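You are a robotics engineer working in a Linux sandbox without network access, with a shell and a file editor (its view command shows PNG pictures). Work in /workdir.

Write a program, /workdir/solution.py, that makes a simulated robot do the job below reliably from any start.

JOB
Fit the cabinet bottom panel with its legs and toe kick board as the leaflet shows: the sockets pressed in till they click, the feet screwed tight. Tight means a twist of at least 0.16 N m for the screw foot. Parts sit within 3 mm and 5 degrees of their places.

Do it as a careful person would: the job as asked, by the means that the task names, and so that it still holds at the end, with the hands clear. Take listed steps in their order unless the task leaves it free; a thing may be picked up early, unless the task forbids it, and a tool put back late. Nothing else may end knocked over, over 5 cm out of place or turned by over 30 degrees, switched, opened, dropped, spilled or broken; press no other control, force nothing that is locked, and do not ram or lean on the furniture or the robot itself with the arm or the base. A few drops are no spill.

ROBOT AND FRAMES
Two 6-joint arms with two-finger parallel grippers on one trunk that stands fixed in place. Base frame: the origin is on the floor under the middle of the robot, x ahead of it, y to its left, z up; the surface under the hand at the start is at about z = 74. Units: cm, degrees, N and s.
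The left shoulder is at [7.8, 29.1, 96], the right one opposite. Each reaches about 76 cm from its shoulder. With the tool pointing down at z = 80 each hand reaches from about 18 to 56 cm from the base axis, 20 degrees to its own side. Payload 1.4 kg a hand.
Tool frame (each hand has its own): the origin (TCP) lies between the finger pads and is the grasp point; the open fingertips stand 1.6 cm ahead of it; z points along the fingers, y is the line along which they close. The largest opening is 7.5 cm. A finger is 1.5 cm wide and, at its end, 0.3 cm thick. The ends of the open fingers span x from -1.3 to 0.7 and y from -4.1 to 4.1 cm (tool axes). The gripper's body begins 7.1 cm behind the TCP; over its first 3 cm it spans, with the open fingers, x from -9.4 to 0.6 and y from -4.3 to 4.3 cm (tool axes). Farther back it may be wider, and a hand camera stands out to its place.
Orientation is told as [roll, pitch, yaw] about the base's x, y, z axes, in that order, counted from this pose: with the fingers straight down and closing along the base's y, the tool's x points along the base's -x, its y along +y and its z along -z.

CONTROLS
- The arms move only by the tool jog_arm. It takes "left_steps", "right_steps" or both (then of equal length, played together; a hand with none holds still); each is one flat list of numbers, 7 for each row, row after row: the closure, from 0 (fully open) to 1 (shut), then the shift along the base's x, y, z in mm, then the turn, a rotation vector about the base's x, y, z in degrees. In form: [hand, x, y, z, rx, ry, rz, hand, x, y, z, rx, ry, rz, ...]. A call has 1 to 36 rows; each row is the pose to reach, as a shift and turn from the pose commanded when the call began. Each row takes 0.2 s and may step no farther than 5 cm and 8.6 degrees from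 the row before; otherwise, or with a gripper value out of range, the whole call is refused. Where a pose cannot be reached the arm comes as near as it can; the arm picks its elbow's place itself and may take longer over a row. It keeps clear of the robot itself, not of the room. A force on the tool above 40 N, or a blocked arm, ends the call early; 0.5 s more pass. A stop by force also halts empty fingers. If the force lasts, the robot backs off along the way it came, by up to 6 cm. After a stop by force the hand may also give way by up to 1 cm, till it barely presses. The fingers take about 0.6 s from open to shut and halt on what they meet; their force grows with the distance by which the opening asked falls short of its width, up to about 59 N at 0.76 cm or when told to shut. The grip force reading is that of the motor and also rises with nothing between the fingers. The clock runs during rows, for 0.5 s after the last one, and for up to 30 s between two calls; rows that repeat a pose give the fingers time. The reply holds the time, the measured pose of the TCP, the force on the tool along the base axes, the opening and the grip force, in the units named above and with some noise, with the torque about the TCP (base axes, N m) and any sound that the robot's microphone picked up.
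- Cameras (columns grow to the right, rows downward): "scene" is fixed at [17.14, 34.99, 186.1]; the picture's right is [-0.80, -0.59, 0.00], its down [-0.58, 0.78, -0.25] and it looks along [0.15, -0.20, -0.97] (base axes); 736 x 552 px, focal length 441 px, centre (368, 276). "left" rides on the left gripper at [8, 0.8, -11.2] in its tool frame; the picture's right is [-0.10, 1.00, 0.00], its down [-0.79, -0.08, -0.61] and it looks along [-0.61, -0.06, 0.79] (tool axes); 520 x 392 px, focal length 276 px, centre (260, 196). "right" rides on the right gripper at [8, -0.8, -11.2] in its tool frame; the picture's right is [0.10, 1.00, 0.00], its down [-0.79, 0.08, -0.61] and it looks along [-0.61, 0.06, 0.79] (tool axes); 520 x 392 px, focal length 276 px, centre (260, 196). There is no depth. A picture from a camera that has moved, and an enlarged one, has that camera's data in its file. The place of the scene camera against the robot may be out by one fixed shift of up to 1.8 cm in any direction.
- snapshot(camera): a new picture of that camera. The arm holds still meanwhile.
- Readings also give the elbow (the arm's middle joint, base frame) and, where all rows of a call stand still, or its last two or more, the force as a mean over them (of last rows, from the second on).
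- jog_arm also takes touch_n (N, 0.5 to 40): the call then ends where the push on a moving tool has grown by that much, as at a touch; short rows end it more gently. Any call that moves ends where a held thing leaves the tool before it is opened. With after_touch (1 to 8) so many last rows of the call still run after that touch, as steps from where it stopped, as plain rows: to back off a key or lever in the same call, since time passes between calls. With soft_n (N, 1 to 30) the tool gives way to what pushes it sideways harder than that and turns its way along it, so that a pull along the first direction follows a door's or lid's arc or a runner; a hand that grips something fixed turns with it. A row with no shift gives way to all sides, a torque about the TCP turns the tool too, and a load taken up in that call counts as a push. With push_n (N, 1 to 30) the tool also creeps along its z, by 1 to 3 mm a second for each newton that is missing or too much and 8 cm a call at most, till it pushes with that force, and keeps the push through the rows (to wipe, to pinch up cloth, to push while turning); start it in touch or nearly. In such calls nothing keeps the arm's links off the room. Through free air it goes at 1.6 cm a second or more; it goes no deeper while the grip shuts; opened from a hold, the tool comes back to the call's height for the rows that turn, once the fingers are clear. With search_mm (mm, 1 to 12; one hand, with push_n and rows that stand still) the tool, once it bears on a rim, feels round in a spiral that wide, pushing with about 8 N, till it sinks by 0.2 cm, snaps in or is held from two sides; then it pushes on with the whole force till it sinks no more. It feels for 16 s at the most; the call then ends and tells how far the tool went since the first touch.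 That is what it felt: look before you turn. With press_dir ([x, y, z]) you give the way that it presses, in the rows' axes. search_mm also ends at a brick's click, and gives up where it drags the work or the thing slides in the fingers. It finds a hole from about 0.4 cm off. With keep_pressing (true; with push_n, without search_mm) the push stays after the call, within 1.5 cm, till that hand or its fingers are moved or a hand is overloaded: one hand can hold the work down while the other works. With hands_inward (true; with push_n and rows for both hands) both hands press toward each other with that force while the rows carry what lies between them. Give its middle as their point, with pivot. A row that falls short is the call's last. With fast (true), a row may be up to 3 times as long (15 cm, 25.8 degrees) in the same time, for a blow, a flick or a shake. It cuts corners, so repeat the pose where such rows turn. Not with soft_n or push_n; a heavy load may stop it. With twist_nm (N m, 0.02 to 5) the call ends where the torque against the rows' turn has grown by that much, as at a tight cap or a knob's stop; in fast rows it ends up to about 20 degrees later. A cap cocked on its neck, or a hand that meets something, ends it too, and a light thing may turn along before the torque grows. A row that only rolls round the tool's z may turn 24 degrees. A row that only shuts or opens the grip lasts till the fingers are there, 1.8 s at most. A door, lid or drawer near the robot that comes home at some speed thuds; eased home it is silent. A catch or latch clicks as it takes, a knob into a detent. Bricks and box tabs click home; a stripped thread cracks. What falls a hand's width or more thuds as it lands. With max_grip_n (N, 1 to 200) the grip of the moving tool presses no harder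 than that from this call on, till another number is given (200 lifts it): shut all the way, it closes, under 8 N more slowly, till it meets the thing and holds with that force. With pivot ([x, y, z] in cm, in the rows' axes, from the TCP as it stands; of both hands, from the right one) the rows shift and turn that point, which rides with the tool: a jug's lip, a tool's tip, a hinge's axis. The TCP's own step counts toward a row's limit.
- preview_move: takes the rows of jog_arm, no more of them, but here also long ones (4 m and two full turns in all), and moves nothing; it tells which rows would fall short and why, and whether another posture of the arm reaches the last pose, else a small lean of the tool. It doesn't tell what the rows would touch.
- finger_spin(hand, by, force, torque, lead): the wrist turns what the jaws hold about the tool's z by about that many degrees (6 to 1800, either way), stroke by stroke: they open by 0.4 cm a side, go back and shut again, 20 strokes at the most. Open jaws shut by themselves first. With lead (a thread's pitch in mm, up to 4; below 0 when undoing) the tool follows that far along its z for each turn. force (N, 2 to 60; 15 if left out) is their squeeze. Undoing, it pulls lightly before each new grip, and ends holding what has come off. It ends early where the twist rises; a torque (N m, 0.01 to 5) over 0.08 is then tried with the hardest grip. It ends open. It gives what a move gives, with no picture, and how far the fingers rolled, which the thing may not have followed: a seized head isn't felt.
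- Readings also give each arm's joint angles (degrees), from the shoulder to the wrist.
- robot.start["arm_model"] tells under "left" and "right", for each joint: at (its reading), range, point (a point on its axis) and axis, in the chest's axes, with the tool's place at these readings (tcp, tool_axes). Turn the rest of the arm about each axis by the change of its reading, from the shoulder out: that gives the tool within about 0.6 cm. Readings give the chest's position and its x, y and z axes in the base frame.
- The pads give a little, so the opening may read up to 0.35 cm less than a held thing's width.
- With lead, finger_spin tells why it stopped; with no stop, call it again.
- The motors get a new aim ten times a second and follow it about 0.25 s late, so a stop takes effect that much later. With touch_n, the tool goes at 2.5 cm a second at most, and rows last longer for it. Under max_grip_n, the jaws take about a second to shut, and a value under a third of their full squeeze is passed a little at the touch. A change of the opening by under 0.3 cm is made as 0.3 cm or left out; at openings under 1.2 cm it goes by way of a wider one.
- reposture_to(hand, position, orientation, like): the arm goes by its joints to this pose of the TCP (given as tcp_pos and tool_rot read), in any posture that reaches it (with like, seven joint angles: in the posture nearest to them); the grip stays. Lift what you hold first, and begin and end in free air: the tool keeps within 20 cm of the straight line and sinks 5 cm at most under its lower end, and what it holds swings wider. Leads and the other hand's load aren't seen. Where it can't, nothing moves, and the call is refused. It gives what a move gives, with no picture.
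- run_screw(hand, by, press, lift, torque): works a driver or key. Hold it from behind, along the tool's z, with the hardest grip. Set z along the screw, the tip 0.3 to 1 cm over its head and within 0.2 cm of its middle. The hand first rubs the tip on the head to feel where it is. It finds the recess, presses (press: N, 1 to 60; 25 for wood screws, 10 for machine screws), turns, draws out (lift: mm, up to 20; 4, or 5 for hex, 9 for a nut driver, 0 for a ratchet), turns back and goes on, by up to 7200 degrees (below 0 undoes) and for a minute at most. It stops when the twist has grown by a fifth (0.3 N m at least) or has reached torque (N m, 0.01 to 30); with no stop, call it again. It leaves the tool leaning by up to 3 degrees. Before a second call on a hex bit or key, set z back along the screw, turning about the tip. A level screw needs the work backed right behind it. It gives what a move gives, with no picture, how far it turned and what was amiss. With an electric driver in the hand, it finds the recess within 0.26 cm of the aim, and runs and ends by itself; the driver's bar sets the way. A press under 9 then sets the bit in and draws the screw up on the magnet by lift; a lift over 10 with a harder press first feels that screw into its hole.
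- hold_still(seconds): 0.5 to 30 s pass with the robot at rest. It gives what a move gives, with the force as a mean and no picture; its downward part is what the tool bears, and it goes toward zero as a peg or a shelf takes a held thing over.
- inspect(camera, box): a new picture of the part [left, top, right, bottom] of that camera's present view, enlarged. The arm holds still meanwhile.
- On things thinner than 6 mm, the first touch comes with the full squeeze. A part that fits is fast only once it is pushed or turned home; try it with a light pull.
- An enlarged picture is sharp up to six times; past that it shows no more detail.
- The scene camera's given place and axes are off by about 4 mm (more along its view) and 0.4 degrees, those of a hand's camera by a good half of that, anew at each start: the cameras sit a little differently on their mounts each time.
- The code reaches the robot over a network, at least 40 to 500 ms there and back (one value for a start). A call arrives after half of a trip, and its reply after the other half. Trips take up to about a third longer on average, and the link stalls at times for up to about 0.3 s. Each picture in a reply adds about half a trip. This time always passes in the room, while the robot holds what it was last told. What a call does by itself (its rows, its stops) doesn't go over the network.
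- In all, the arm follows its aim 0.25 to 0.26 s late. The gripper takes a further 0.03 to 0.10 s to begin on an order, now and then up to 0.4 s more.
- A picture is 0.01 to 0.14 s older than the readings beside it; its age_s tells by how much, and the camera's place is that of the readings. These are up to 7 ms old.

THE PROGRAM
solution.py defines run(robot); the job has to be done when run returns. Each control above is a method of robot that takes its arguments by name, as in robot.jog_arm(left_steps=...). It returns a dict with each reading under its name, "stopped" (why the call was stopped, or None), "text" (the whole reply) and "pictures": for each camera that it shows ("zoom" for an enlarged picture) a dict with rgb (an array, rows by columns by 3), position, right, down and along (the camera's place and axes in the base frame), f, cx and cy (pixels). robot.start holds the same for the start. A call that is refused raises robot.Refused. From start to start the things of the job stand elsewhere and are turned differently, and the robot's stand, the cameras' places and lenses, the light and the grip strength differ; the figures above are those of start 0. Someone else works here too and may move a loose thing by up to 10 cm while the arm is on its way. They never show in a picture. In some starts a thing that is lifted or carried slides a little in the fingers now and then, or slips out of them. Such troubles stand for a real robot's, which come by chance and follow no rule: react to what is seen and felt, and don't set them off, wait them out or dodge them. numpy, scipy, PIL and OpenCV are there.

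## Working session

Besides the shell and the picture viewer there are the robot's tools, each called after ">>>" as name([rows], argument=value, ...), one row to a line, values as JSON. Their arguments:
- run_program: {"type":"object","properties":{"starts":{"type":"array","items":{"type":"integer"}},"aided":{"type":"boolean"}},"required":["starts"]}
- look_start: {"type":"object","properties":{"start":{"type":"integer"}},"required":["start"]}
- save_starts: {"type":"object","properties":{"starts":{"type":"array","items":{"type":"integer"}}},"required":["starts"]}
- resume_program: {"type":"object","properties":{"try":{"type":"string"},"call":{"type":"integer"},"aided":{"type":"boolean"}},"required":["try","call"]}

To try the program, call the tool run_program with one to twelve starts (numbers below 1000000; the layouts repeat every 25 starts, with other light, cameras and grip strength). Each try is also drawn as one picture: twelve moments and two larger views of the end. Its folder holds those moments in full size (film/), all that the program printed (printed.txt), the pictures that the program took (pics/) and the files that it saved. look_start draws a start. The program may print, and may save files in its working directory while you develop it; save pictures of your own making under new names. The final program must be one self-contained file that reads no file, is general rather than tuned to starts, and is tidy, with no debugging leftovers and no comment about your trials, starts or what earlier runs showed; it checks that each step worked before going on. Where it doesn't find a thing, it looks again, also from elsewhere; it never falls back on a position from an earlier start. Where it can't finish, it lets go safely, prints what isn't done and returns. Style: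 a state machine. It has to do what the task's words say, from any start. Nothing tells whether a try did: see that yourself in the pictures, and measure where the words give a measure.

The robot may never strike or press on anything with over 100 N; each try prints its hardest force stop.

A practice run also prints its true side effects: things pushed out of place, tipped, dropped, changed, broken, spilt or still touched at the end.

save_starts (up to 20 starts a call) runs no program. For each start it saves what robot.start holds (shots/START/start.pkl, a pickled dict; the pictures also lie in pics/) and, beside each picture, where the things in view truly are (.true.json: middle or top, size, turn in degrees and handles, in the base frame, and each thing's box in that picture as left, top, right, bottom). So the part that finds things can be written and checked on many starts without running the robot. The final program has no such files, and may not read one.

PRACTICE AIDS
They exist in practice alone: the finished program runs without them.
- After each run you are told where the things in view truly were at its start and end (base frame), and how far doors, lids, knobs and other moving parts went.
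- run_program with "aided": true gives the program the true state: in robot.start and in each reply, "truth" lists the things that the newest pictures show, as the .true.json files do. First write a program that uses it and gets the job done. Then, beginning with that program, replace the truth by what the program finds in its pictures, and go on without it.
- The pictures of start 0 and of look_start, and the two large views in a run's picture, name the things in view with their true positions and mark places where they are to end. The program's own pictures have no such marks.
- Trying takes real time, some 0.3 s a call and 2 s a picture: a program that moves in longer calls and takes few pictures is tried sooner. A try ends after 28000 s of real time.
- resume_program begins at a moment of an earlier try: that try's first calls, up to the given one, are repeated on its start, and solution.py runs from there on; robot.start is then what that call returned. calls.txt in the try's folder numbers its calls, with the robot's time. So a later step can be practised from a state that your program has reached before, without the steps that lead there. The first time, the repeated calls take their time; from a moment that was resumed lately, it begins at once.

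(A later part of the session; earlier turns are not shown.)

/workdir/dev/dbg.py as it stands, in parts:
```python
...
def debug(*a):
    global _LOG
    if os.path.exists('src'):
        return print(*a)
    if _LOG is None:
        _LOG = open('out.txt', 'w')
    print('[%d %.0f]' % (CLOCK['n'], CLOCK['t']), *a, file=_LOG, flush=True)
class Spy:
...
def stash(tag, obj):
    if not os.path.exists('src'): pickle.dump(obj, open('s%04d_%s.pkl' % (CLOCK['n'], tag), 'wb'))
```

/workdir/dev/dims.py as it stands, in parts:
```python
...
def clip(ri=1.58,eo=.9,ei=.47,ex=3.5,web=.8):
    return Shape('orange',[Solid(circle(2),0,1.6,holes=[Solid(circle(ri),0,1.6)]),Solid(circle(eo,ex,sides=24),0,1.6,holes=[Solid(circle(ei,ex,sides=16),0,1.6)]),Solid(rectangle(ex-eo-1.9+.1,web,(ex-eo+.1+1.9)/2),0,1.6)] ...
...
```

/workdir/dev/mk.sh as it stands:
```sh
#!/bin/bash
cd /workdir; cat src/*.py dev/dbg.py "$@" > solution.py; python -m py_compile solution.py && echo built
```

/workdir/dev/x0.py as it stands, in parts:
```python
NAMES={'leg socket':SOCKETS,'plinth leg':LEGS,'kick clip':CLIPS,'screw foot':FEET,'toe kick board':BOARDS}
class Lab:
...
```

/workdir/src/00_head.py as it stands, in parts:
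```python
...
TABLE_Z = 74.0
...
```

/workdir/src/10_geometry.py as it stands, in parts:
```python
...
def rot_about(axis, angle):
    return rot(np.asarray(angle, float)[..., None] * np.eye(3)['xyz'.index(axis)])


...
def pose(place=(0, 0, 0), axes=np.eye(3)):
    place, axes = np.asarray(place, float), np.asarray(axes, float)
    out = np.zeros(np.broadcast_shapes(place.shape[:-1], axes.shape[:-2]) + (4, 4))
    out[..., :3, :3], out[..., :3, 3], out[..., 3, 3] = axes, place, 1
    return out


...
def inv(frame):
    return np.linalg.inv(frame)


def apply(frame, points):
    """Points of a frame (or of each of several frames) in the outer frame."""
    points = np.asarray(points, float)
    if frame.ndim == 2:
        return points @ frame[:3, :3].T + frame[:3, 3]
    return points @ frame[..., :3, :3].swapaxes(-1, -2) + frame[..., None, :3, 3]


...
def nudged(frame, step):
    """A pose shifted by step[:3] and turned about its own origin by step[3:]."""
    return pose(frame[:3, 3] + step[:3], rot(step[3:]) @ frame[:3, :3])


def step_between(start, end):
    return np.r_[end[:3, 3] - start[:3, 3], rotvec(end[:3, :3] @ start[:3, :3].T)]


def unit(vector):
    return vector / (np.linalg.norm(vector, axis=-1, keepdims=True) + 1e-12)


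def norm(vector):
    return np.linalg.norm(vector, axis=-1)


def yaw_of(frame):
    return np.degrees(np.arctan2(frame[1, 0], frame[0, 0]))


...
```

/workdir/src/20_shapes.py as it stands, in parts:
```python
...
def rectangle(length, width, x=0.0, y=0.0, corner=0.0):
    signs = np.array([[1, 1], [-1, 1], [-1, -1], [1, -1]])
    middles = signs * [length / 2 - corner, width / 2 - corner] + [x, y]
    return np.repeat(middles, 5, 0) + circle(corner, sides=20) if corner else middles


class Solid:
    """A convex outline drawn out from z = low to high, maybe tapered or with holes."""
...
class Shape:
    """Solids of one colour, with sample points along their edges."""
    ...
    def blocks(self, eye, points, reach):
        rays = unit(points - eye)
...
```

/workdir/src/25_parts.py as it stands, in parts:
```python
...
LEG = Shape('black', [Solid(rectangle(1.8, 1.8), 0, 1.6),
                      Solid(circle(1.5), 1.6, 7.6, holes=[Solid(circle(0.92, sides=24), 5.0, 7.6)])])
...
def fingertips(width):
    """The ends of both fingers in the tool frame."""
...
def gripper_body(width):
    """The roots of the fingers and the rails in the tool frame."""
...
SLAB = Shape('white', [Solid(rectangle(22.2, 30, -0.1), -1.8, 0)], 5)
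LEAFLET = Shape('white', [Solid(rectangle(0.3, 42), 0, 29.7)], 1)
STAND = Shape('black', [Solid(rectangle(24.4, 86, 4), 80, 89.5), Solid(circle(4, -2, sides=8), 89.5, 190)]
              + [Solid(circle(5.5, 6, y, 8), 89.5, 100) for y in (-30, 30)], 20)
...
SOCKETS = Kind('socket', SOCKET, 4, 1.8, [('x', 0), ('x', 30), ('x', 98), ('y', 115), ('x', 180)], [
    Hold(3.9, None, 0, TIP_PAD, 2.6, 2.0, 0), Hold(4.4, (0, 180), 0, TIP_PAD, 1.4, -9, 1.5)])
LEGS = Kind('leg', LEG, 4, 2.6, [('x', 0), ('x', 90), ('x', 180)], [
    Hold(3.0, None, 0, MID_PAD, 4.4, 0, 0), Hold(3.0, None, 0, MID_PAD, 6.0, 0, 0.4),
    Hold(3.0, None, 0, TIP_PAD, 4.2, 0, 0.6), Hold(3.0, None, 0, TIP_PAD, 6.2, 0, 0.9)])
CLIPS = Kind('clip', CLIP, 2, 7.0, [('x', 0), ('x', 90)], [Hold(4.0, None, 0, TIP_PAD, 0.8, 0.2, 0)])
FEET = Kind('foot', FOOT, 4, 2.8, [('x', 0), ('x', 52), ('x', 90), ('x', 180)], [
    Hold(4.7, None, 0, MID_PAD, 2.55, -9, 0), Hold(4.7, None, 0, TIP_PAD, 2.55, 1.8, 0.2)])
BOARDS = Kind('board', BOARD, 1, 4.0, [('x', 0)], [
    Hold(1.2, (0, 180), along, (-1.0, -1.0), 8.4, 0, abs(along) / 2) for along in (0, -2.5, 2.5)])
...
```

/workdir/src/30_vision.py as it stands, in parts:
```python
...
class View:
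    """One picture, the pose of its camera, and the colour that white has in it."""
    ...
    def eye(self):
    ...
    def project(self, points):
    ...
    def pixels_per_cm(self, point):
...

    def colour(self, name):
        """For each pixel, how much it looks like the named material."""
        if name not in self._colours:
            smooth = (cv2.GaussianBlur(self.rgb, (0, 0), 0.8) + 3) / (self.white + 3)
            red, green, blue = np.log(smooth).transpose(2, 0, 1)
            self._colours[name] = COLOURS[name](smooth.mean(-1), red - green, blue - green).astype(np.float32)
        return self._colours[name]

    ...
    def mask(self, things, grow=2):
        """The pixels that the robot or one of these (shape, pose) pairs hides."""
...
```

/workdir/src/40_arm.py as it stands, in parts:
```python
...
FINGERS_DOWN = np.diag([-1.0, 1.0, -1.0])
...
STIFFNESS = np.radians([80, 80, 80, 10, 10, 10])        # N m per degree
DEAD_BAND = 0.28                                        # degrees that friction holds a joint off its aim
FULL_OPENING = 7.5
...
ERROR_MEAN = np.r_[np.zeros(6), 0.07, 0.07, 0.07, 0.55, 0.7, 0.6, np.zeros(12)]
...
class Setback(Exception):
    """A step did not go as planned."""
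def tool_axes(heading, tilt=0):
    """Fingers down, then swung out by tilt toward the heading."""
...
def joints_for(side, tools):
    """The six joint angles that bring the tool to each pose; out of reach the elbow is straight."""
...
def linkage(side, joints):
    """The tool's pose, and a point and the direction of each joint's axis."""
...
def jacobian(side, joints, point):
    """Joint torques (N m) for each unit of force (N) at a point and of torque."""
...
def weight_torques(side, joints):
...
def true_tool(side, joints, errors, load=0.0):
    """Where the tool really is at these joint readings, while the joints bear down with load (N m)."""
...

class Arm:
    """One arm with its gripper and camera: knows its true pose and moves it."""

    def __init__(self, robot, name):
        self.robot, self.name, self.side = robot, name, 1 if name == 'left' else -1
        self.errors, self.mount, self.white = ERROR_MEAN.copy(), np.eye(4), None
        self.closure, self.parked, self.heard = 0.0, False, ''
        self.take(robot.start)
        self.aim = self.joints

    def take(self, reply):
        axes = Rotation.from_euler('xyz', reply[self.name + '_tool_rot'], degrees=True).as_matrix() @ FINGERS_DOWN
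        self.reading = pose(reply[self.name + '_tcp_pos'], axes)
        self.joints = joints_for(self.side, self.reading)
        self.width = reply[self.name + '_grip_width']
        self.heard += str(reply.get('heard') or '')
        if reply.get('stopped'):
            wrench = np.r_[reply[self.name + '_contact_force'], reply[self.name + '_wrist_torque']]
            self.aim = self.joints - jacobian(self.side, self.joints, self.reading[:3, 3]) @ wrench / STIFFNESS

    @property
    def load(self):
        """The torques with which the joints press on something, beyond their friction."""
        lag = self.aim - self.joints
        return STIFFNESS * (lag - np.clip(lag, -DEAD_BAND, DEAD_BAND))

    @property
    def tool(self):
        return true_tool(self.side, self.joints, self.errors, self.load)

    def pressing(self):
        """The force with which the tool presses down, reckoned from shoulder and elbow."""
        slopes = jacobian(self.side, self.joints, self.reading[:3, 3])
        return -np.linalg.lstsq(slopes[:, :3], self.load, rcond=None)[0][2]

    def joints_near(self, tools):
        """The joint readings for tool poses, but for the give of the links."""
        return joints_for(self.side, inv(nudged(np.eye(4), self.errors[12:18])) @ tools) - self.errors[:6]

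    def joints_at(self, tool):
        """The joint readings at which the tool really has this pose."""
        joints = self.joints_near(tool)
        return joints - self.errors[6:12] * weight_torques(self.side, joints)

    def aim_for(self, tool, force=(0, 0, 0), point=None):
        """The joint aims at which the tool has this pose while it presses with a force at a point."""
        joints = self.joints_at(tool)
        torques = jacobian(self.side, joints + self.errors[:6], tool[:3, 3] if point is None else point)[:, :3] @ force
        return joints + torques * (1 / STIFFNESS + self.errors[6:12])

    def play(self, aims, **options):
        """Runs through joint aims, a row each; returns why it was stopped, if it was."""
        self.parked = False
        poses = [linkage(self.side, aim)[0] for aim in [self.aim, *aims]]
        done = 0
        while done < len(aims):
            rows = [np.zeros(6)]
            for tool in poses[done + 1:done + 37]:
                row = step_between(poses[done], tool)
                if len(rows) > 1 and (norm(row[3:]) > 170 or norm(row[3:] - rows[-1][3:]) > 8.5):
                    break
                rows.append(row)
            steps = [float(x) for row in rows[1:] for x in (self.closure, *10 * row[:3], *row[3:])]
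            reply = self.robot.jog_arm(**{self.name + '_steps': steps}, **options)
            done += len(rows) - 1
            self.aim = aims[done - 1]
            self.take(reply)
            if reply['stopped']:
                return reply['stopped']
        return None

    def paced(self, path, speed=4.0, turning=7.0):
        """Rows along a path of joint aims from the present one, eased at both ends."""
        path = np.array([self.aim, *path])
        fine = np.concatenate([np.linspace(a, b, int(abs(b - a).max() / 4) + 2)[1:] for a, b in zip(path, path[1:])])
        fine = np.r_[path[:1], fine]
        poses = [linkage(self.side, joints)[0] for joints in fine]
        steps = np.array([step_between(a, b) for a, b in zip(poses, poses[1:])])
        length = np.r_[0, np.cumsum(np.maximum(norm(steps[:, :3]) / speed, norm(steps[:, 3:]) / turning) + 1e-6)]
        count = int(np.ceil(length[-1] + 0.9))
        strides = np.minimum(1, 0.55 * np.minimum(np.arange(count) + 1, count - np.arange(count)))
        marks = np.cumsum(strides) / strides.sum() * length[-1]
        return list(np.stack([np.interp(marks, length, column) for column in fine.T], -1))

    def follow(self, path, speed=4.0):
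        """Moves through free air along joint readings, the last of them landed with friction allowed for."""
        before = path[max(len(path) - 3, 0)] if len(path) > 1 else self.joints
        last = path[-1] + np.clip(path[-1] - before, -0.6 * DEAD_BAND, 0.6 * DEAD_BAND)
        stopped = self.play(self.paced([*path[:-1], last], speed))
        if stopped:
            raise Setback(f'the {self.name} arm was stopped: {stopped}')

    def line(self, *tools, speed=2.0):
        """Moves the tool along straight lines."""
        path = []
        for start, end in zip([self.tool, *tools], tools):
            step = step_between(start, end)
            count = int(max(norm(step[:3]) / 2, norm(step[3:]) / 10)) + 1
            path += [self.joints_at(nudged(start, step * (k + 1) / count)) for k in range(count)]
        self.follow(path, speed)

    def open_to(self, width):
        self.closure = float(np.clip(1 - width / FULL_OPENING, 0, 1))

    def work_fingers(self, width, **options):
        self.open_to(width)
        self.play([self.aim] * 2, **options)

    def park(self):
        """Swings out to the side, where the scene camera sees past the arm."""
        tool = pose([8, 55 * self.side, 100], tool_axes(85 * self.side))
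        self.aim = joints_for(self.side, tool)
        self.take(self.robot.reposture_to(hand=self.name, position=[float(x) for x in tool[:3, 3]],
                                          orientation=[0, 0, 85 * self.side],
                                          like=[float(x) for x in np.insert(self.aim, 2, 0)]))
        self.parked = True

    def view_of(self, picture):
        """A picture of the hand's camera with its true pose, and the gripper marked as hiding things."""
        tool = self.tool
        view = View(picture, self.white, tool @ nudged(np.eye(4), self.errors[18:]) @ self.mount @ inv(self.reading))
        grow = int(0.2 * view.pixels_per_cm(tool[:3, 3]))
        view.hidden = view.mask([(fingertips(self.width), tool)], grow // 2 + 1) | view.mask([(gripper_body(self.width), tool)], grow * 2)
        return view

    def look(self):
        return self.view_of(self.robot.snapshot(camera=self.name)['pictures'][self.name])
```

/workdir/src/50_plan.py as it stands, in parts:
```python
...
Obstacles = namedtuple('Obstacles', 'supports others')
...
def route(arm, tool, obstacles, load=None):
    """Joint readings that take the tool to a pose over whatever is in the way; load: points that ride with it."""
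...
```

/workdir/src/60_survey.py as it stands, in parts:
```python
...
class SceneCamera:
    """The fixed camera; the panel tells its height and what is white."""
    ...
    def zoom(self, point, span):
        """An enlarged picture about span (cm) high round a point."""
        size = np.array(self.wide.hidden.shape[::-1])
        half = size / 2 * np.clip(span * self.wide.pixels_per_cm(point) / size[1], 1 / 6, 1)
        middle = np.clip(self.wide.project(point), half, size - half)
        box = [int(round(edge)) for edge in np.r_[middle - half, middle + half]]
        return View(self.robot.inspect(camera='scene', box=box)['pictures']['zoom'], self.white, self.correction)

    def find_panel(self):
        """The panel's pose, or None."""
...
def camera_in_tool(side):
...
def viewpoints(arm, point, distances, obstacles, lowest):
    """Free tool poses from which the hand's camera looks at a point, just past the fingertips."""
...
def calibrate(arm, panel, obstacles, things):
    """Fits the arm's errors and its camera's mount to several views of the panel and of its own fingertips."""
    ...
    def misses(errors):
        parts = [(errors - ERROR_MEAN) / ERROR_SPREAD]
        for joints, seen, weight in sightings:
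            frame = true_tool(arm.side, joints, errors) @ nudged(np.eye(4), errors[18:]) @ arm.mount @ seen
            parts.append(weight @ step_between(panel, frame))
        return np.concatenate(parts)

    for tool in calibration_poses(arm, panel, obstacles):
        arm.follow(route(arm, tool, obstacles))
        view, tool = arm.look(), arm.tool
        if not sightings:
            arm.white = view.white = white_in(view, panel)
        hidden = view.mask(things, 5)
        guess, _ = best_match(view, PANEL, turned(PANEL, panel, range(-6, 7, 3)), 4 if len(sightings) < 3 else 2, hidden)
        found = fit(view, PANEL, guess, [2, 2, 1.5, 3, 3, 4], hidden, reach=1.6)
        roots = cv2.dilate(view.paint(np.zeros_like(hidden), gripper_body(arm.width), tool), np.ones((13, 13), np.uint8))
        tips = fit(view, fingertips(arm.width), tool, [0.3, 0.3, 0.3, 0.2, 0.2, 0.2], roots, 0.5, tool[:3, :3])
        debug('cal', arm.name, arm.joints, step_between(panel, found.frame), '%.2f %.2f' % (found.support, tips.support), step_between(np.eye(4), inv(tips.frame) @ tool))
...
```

```bash
cd /workdir && cp -r src tmp/src_v1 && python - <<'E'
import re
s=open('src/40_arm.py').read()
i=s.index('class Arm:')
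s=s[:i]+'''class Arm:
    """One arm with its gripper and camera: knows its true pose and moves it."""

    def __init__(self, robot, name):
        self.robot, self.name, self.side = robot, name, 1 if name == 'left' else -1
        self.errors, self.mount, self.white = ERROR_MEAN.copy(), np.eye(4), None
        self.closure, self.parked, self.aim_known, self.heard = 0.0, False, False, ''
        self.take(robot.start)
        self.aim = self.joints

    def take(self, reply):
        axes = Rotation.from_euler('xyz', reply[self.name + '_tool_rot'], degrees=True).as_matrix() @ FINGERS_DOWN
        self.reading = pose(reply[self.name + '_tcp_pos'], axes)
        self.joints = joints_for(self.side, self.reading)
        self.width, self.twist = reply[self.name + '_grip_width'], reply[self.name + '_wrist_torque'][2]
        self.heard += str(reply.get('heard') or '')
        if reply.get('stopped'):
            self.aim, self.aim_known = self.joints, False

    @property
    def load(self):
        """The torques with which the joints press on something, beyond their friction."""
        lag = self.aim - self.joints
        return STIFFNESS * (lag - np.clip(lag, -DEAD_BAND, DEAD_BAND))

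    @property
    def tool(self):
        return true_tool(self.side, self.joints, self.errors, self.load)

    @property
    def lagging(self):
        return (abs(self.aim - self.joints) > [1, 1, 1, 2, 2, 2]).any()

    def pressing(self):
        """The force with which the tool presses down."""
        slopes = jacobian(self.side, self.joints, self.reading[:3, 3])
        return -np.linalg.lstsq(slopes[:, :3], self.load, rcond=None)[0][2]

    def joints_near(self, tools):
        """The joint readings for tool poses, but for the give of the links."""
        return joints_for(self.side, inv(nudged(np.eye(4), self.errors[12:18])) @ tools) - self.errors[:6]

    def joints_at(self, tool):
        """The joint readings at which the tool really has this pose."""
        joints = self.joints_near(tool)
        return joints - self.errors[6:12] * weight_torques(self.side, joints)

    def aim_for(self, tool, force, point):
        """The joint aims at which the tool has this pose while it presses with a force at a point."""
        joints = self.joints_at(tool)
        torques = jacobian(self.side, joints + self.errors[:6], point)[:, :3] @ force
        return joints + torques * (1 / STIFFNESS + self.errors[6:12])

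    def play(self, aims, **options):
        """Runs through joint aims, a row each; returns why it was stopped, if it was."""
        self.parked = False
        poses = [linkage(self.side, aim)[0] for aim in [self.aim, *aims]]
        widest, done = 25 if options.get('fast') else 8.5, 0
        while done < len(aims):
            rows = [np.zeros(6)]
            for tool in poses[done + 1:done + 37]:
                row = step_between(poses[done], tool)
                if len(rows) > 1 and (norm(row[3:]) > 170 or norm(row[3:] - rows[-1][3:]) > widest):
                    break
                rows.append(row)
            steps = [float(x) for row in rows[1:] for x in (self.closure, *10 * row[:3], *row[3:])]
            reply = self.robot.jog_arm(**{self.name + '_steps': steps}, **options)
            done += len(rows) - 1
            self.aim = aims[done - 1]
            self.take(reply)
            if reply['stopped']:
                return reply['stopped']
        return None

    def paced(self, path, shift, swing):
        """Rows of at most this shift and swing along a path of joint aims from the present one, eased at both ends."""
        path = np.array([self.aim, *path])
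        fine = np.concatenate([np.linspace(a, b, int(abs(b - a).max() / 4) + 2)[1:] for a, b in zip(path, path[1:])])
        fine = np.r_[path[:1], fine]
        poses = [linkage(self.side, joints)[0] for joints in fine]
        steps = np.array([step_between(a, b) for a, b in zip(poses, poses[1:])])
        length = np.r_[0, np.cumsum(np.maximum(norm(steps[:, :3]) / shift, norm(steps[:, 3:]) / swing) + 1e-6)]
        gain = min(3.9 / swing, 0.55)
        for count in itertools.count(1):
            strides = np.minimum(1, gain * np.minimum(np.arange(count) + 1, count - np.arange(count)))
            if strides.sum() >= length[-1]:
                marks = np.cumsum(strides) / strides.sum() * length[-1]
                return list(np.stack([np.interp(marks, length, column) for column in fine.T], -1))

    def follow(self, path, shift=4.0, swing=7.5):
        """Moves through free air along joint readings, the last of them landed with friction allowed for."""
        before = path[max(len(path) - 3, 0)] if len(path) > 1 else self.joints
        last = path[-1] + np.clip(path[-1] - before, -0.6 * DEAD_BAND, 0.6 * DEAD_BAND)
        stopped = self.play(self.paced([*path[:-1], last], shift, swing), **({'fast': True} if swing > 8 else {}))
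        if stopped:
            raise Setback(f'the {self.name} arm was stopped: {stopped}')

    def line(self, *tools):
        """Moves the tool along straight lines."""
        path = []
        for start, end in zip([self.tool, *tools], tools):
            step = step_between(start, end)
            count = int(max(norm(step[:3]) / 2, norm(step[3:]) / 10)) + 1
            path += [self.joints_at(nudged(start, step * (k + 1) / count)) for k in range(count)]
        self.follow(path, 2.0)

    def reposture(self, joints):
        """Goes straight to these joint readings, which also makes the aim known again."""
        tool = linkage(self.side, joints)[0]
        angles = Rotation.from_matrix(tool[:3, :3] @ FINGERS_DOWN).as_euler('xyz', degrees=True)
        reply = self.robot.reposture_to(hand=self.name, position=tool[:3, 3].tolist(), orientation=angles.tolist(),
                                        like=np.insert(joints, 2, 0).tolist())
        self.aim, self.aim_known = joints, True
        self.take(reply)

    @property
    def parking(self):
        return pose([8, 55 * self.side, 100], tool_axes(85 * self.side))

    def open_to(self, width):
        """Sets the opening for the next move."""
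        self.closure = float(np.clip(1 - width / FULL_OPENING, 0, 1))

    def work_fingers(self, width):
        self.open_to(width)
        self.play([self.aim] * 2)

    def view_of(self, picture):
        """A picture of the hand's camera with its true pose, and the gripper marked as hiding things."""
        tool = self.tool
        view = View(picture, self.white, tool @ nudged(np.eye(4), self.errors[18:]) @ self.mount @ inv(self.reading))
        grow = int(0.2 * view.pixels_per_cm(tool[:3, 3]))
        view.hidden = (view.mask([(fingertips(self.width), tool)], grow // 2 + 1)
                       | view.mask([(gripper_body(self.width), tool)], grow * 2))
        return view

    def look(self):
        reply = self.robot.snapshot(camera=self.name)
        self.take(reply)
        return self.view_of(reply['pictures'][self.name])

    def zoom(self, view, point, span):
        """An enlarged picture about span (cm) high round a point of the present view."""
        return self.view_of(self.robot.inspect(camera=self.name, box=view.box(point, span))['pictures']['zoom'])
'''
open('src/40_arm.py','w').write(s)
s=open('src/30_vision.py').read()
s=s.replace('''    def colour(self, name):''','''    def box(self, point, span):
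        """The part of the picture about span (cm) high round a point."""
        size = np.array(self.hidden.shape[::-1])
        half = size / 2 * np.clip(span * self.pixels_per_cm(point) / size[1], 1 / 6, 1)
        middle = np.clip(self.project(point), half, size - half)
        return [int(round(edge)) for edge in np.r_[middle - half, middle + half]]

    def colour(self, name):''')
open('src/30_vision.py','w').write(s)
s=open('src/60_survey.py').read()
s=s.replace('''        size = np.array(self.wide.hidden.shape[::-1])
        half = size / 2 * np.clip(span * self.wide.pixels_per_cm(point) / size[1], 1 / 6, 1)
        middle = np.clip(self.wide.project(point), half, size - half)
        box = [int(round(edge)) for edge in np.r_[middle - half, middle + half]]
''','''        box = self.wide.box(point, span)
''')
s=s.replace("        arm.follow(route(arm, tool, obstacles))\n","        travel(arm, tool, obstacles)\n")
open('src/60_survey.py','w').write(s)
s=open('src/50_plan.py').read()
s+='''

def travel(arm, tool, obstacles, load=None):
    """Takes the tool to a pose in free air: briskly when empty, gently with a load."""
    arm.follow(route(arm, tool, obstacles, load), *((7.0, 14.0) if load is None else (4.0, 7.5)))
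    if arm.lagging or not arm.aim_known:
        debug('resync', arm.name, arm.aim_known, arm.aim - arm.joints)
        arm.reposture(arm.aim)
        if arm.lagging:
            raise Setback(f'the {arm.name} arm is held back')
'''
open('src/50_plan.py','w').write(s)
E
cat > dev/x5.py <<'E'
UNSEEN=Shape('white',[Solid(rectangle(200,200,70),-2,9),Solid(rectangle(100,200,71),0,26)],50)
def pack(v): return dict(rgb=v.rgb.astype('uint8'),frame=v.frame,focal=v.focal,centre=v.centre,white=v.white,hidden=np.packbits(v.hidden))
def run(robot):
    robot=Spy(robot); arms=[Arm(robot,n) for n in('left','right')]
    for a in arms: a.reposture(joints_for(a.side,a.parking))
    cam=SceneCamera(robot); panel=cam.find_panel(); cam.look(); T=list(robot.last['truth'])
    def more():
        T.extend([t for t in robot.last['truth'] if t['centre'] not in [x['centre'] for x in T]])
    D=dict(panel=panel,scene=pack(cam.wide),sweep=[],tenon=[],truth=T); debug('panel',panel[:3,3],yaw_of(panel))
    obs=Obstacles([],[(STAND,np.eye(4)),(UNSEEN,panel)])
    true=np.round(panel[:2,3]/5)*5; off=np.r_[panel[:2,3]-true,0]; D['off']=off
    for a in arms:
        calibrate(a,panel,obs,[])
        for dx,dy in [(-12,17),(12,17),(12,41),(-12,41)]:
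            p=panel[:3,3]+[dx,dy*a.side,0]
            tools=viewpoints(a,p,(34,40),obs,TABLE_Z+16)
            eyes=(tools@camera_in_tool(a.side))[:,:3,3]; steep=np.degrees(np.arccos(unit(eyes-p)[:,2]))
            j=a.joints_near(tools); c=np.maximum(steep,20)+abs(j-a.joints).max(1)/5+abs(j[:,5])/8-norm(eyes-p)/2
            k=c.argmin(); travel(a,tools[k],obs); debug('sweep',dx,dy,len(tools),steep[k],a.joints,a.aim-a.joints)
            D['sweep'].append(pack(a.look())); more()
        if a.side>0: travel(a,a.parking,obs)
    things=[]
    for t in T:
        k={'leg socket':SOCKETS,'plinth leg':LEGS,'kick clip':CLIPS,'screw foot':FEET,'toe kick board':BOARDS}.get(t['name'])
        if k: R=rot_about('z',t['yaw']-(90 if k is CLIPS else 0))@rot_about('x',t['tilt']); things.append((k.shape,pose(np.array(t['centre'])+off-R@k.shape.middle,R)))
    obs=Obstacles([(SLAB,panel)],[(STAND,np.eye(4)),(LEAFLET,panel@pose([23,0,-1.8],rot_about('y',30)))]+things)
    a=arms[1]
    for i,(sh,F) in enumerate([t for t in things if t[0] is LEG]):
        p=apply(F,[0,0,1.5]); tools=viewpoints(a,p,(20,25,30,36),obs,TABLE_Z+9)
        eyes=(tools@camera_in_tool(a.side))[:,:3,3]; ang=np.degrees(np.arccos(unit(eyes-p)@F[:3,2])); j=a.joints_near(tools)
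        blocked=np.array([any(s.blocks(apply(inv(G),e),apply(inv(G),apply(F,[[0,0,.2],[0,0,5]])),norm(e-p)-2).any() for s,G in things if G is not F) for e in eyes])
        c=100*blocked+np.maximum([40,50,55,62][i]-ang,0)+abs(j-a.joints).max(1)/10+norm(eyes-p)/5
        k=c.argmin(); travel(a,tools[k],obs); debug('tenon',len(tools),ang[k],ang.max(),blocked[k],norm(eyes[k]-p),a.joints)
        v=a.look(); z=a.zoom(v,apply(F,[0,0,3.5]),11); D['tenon'].append((F,pack(v),pack(z)))
    stash('D',D)
E
sh dev/mk.sh dev/x5.py
```

```text
built
```

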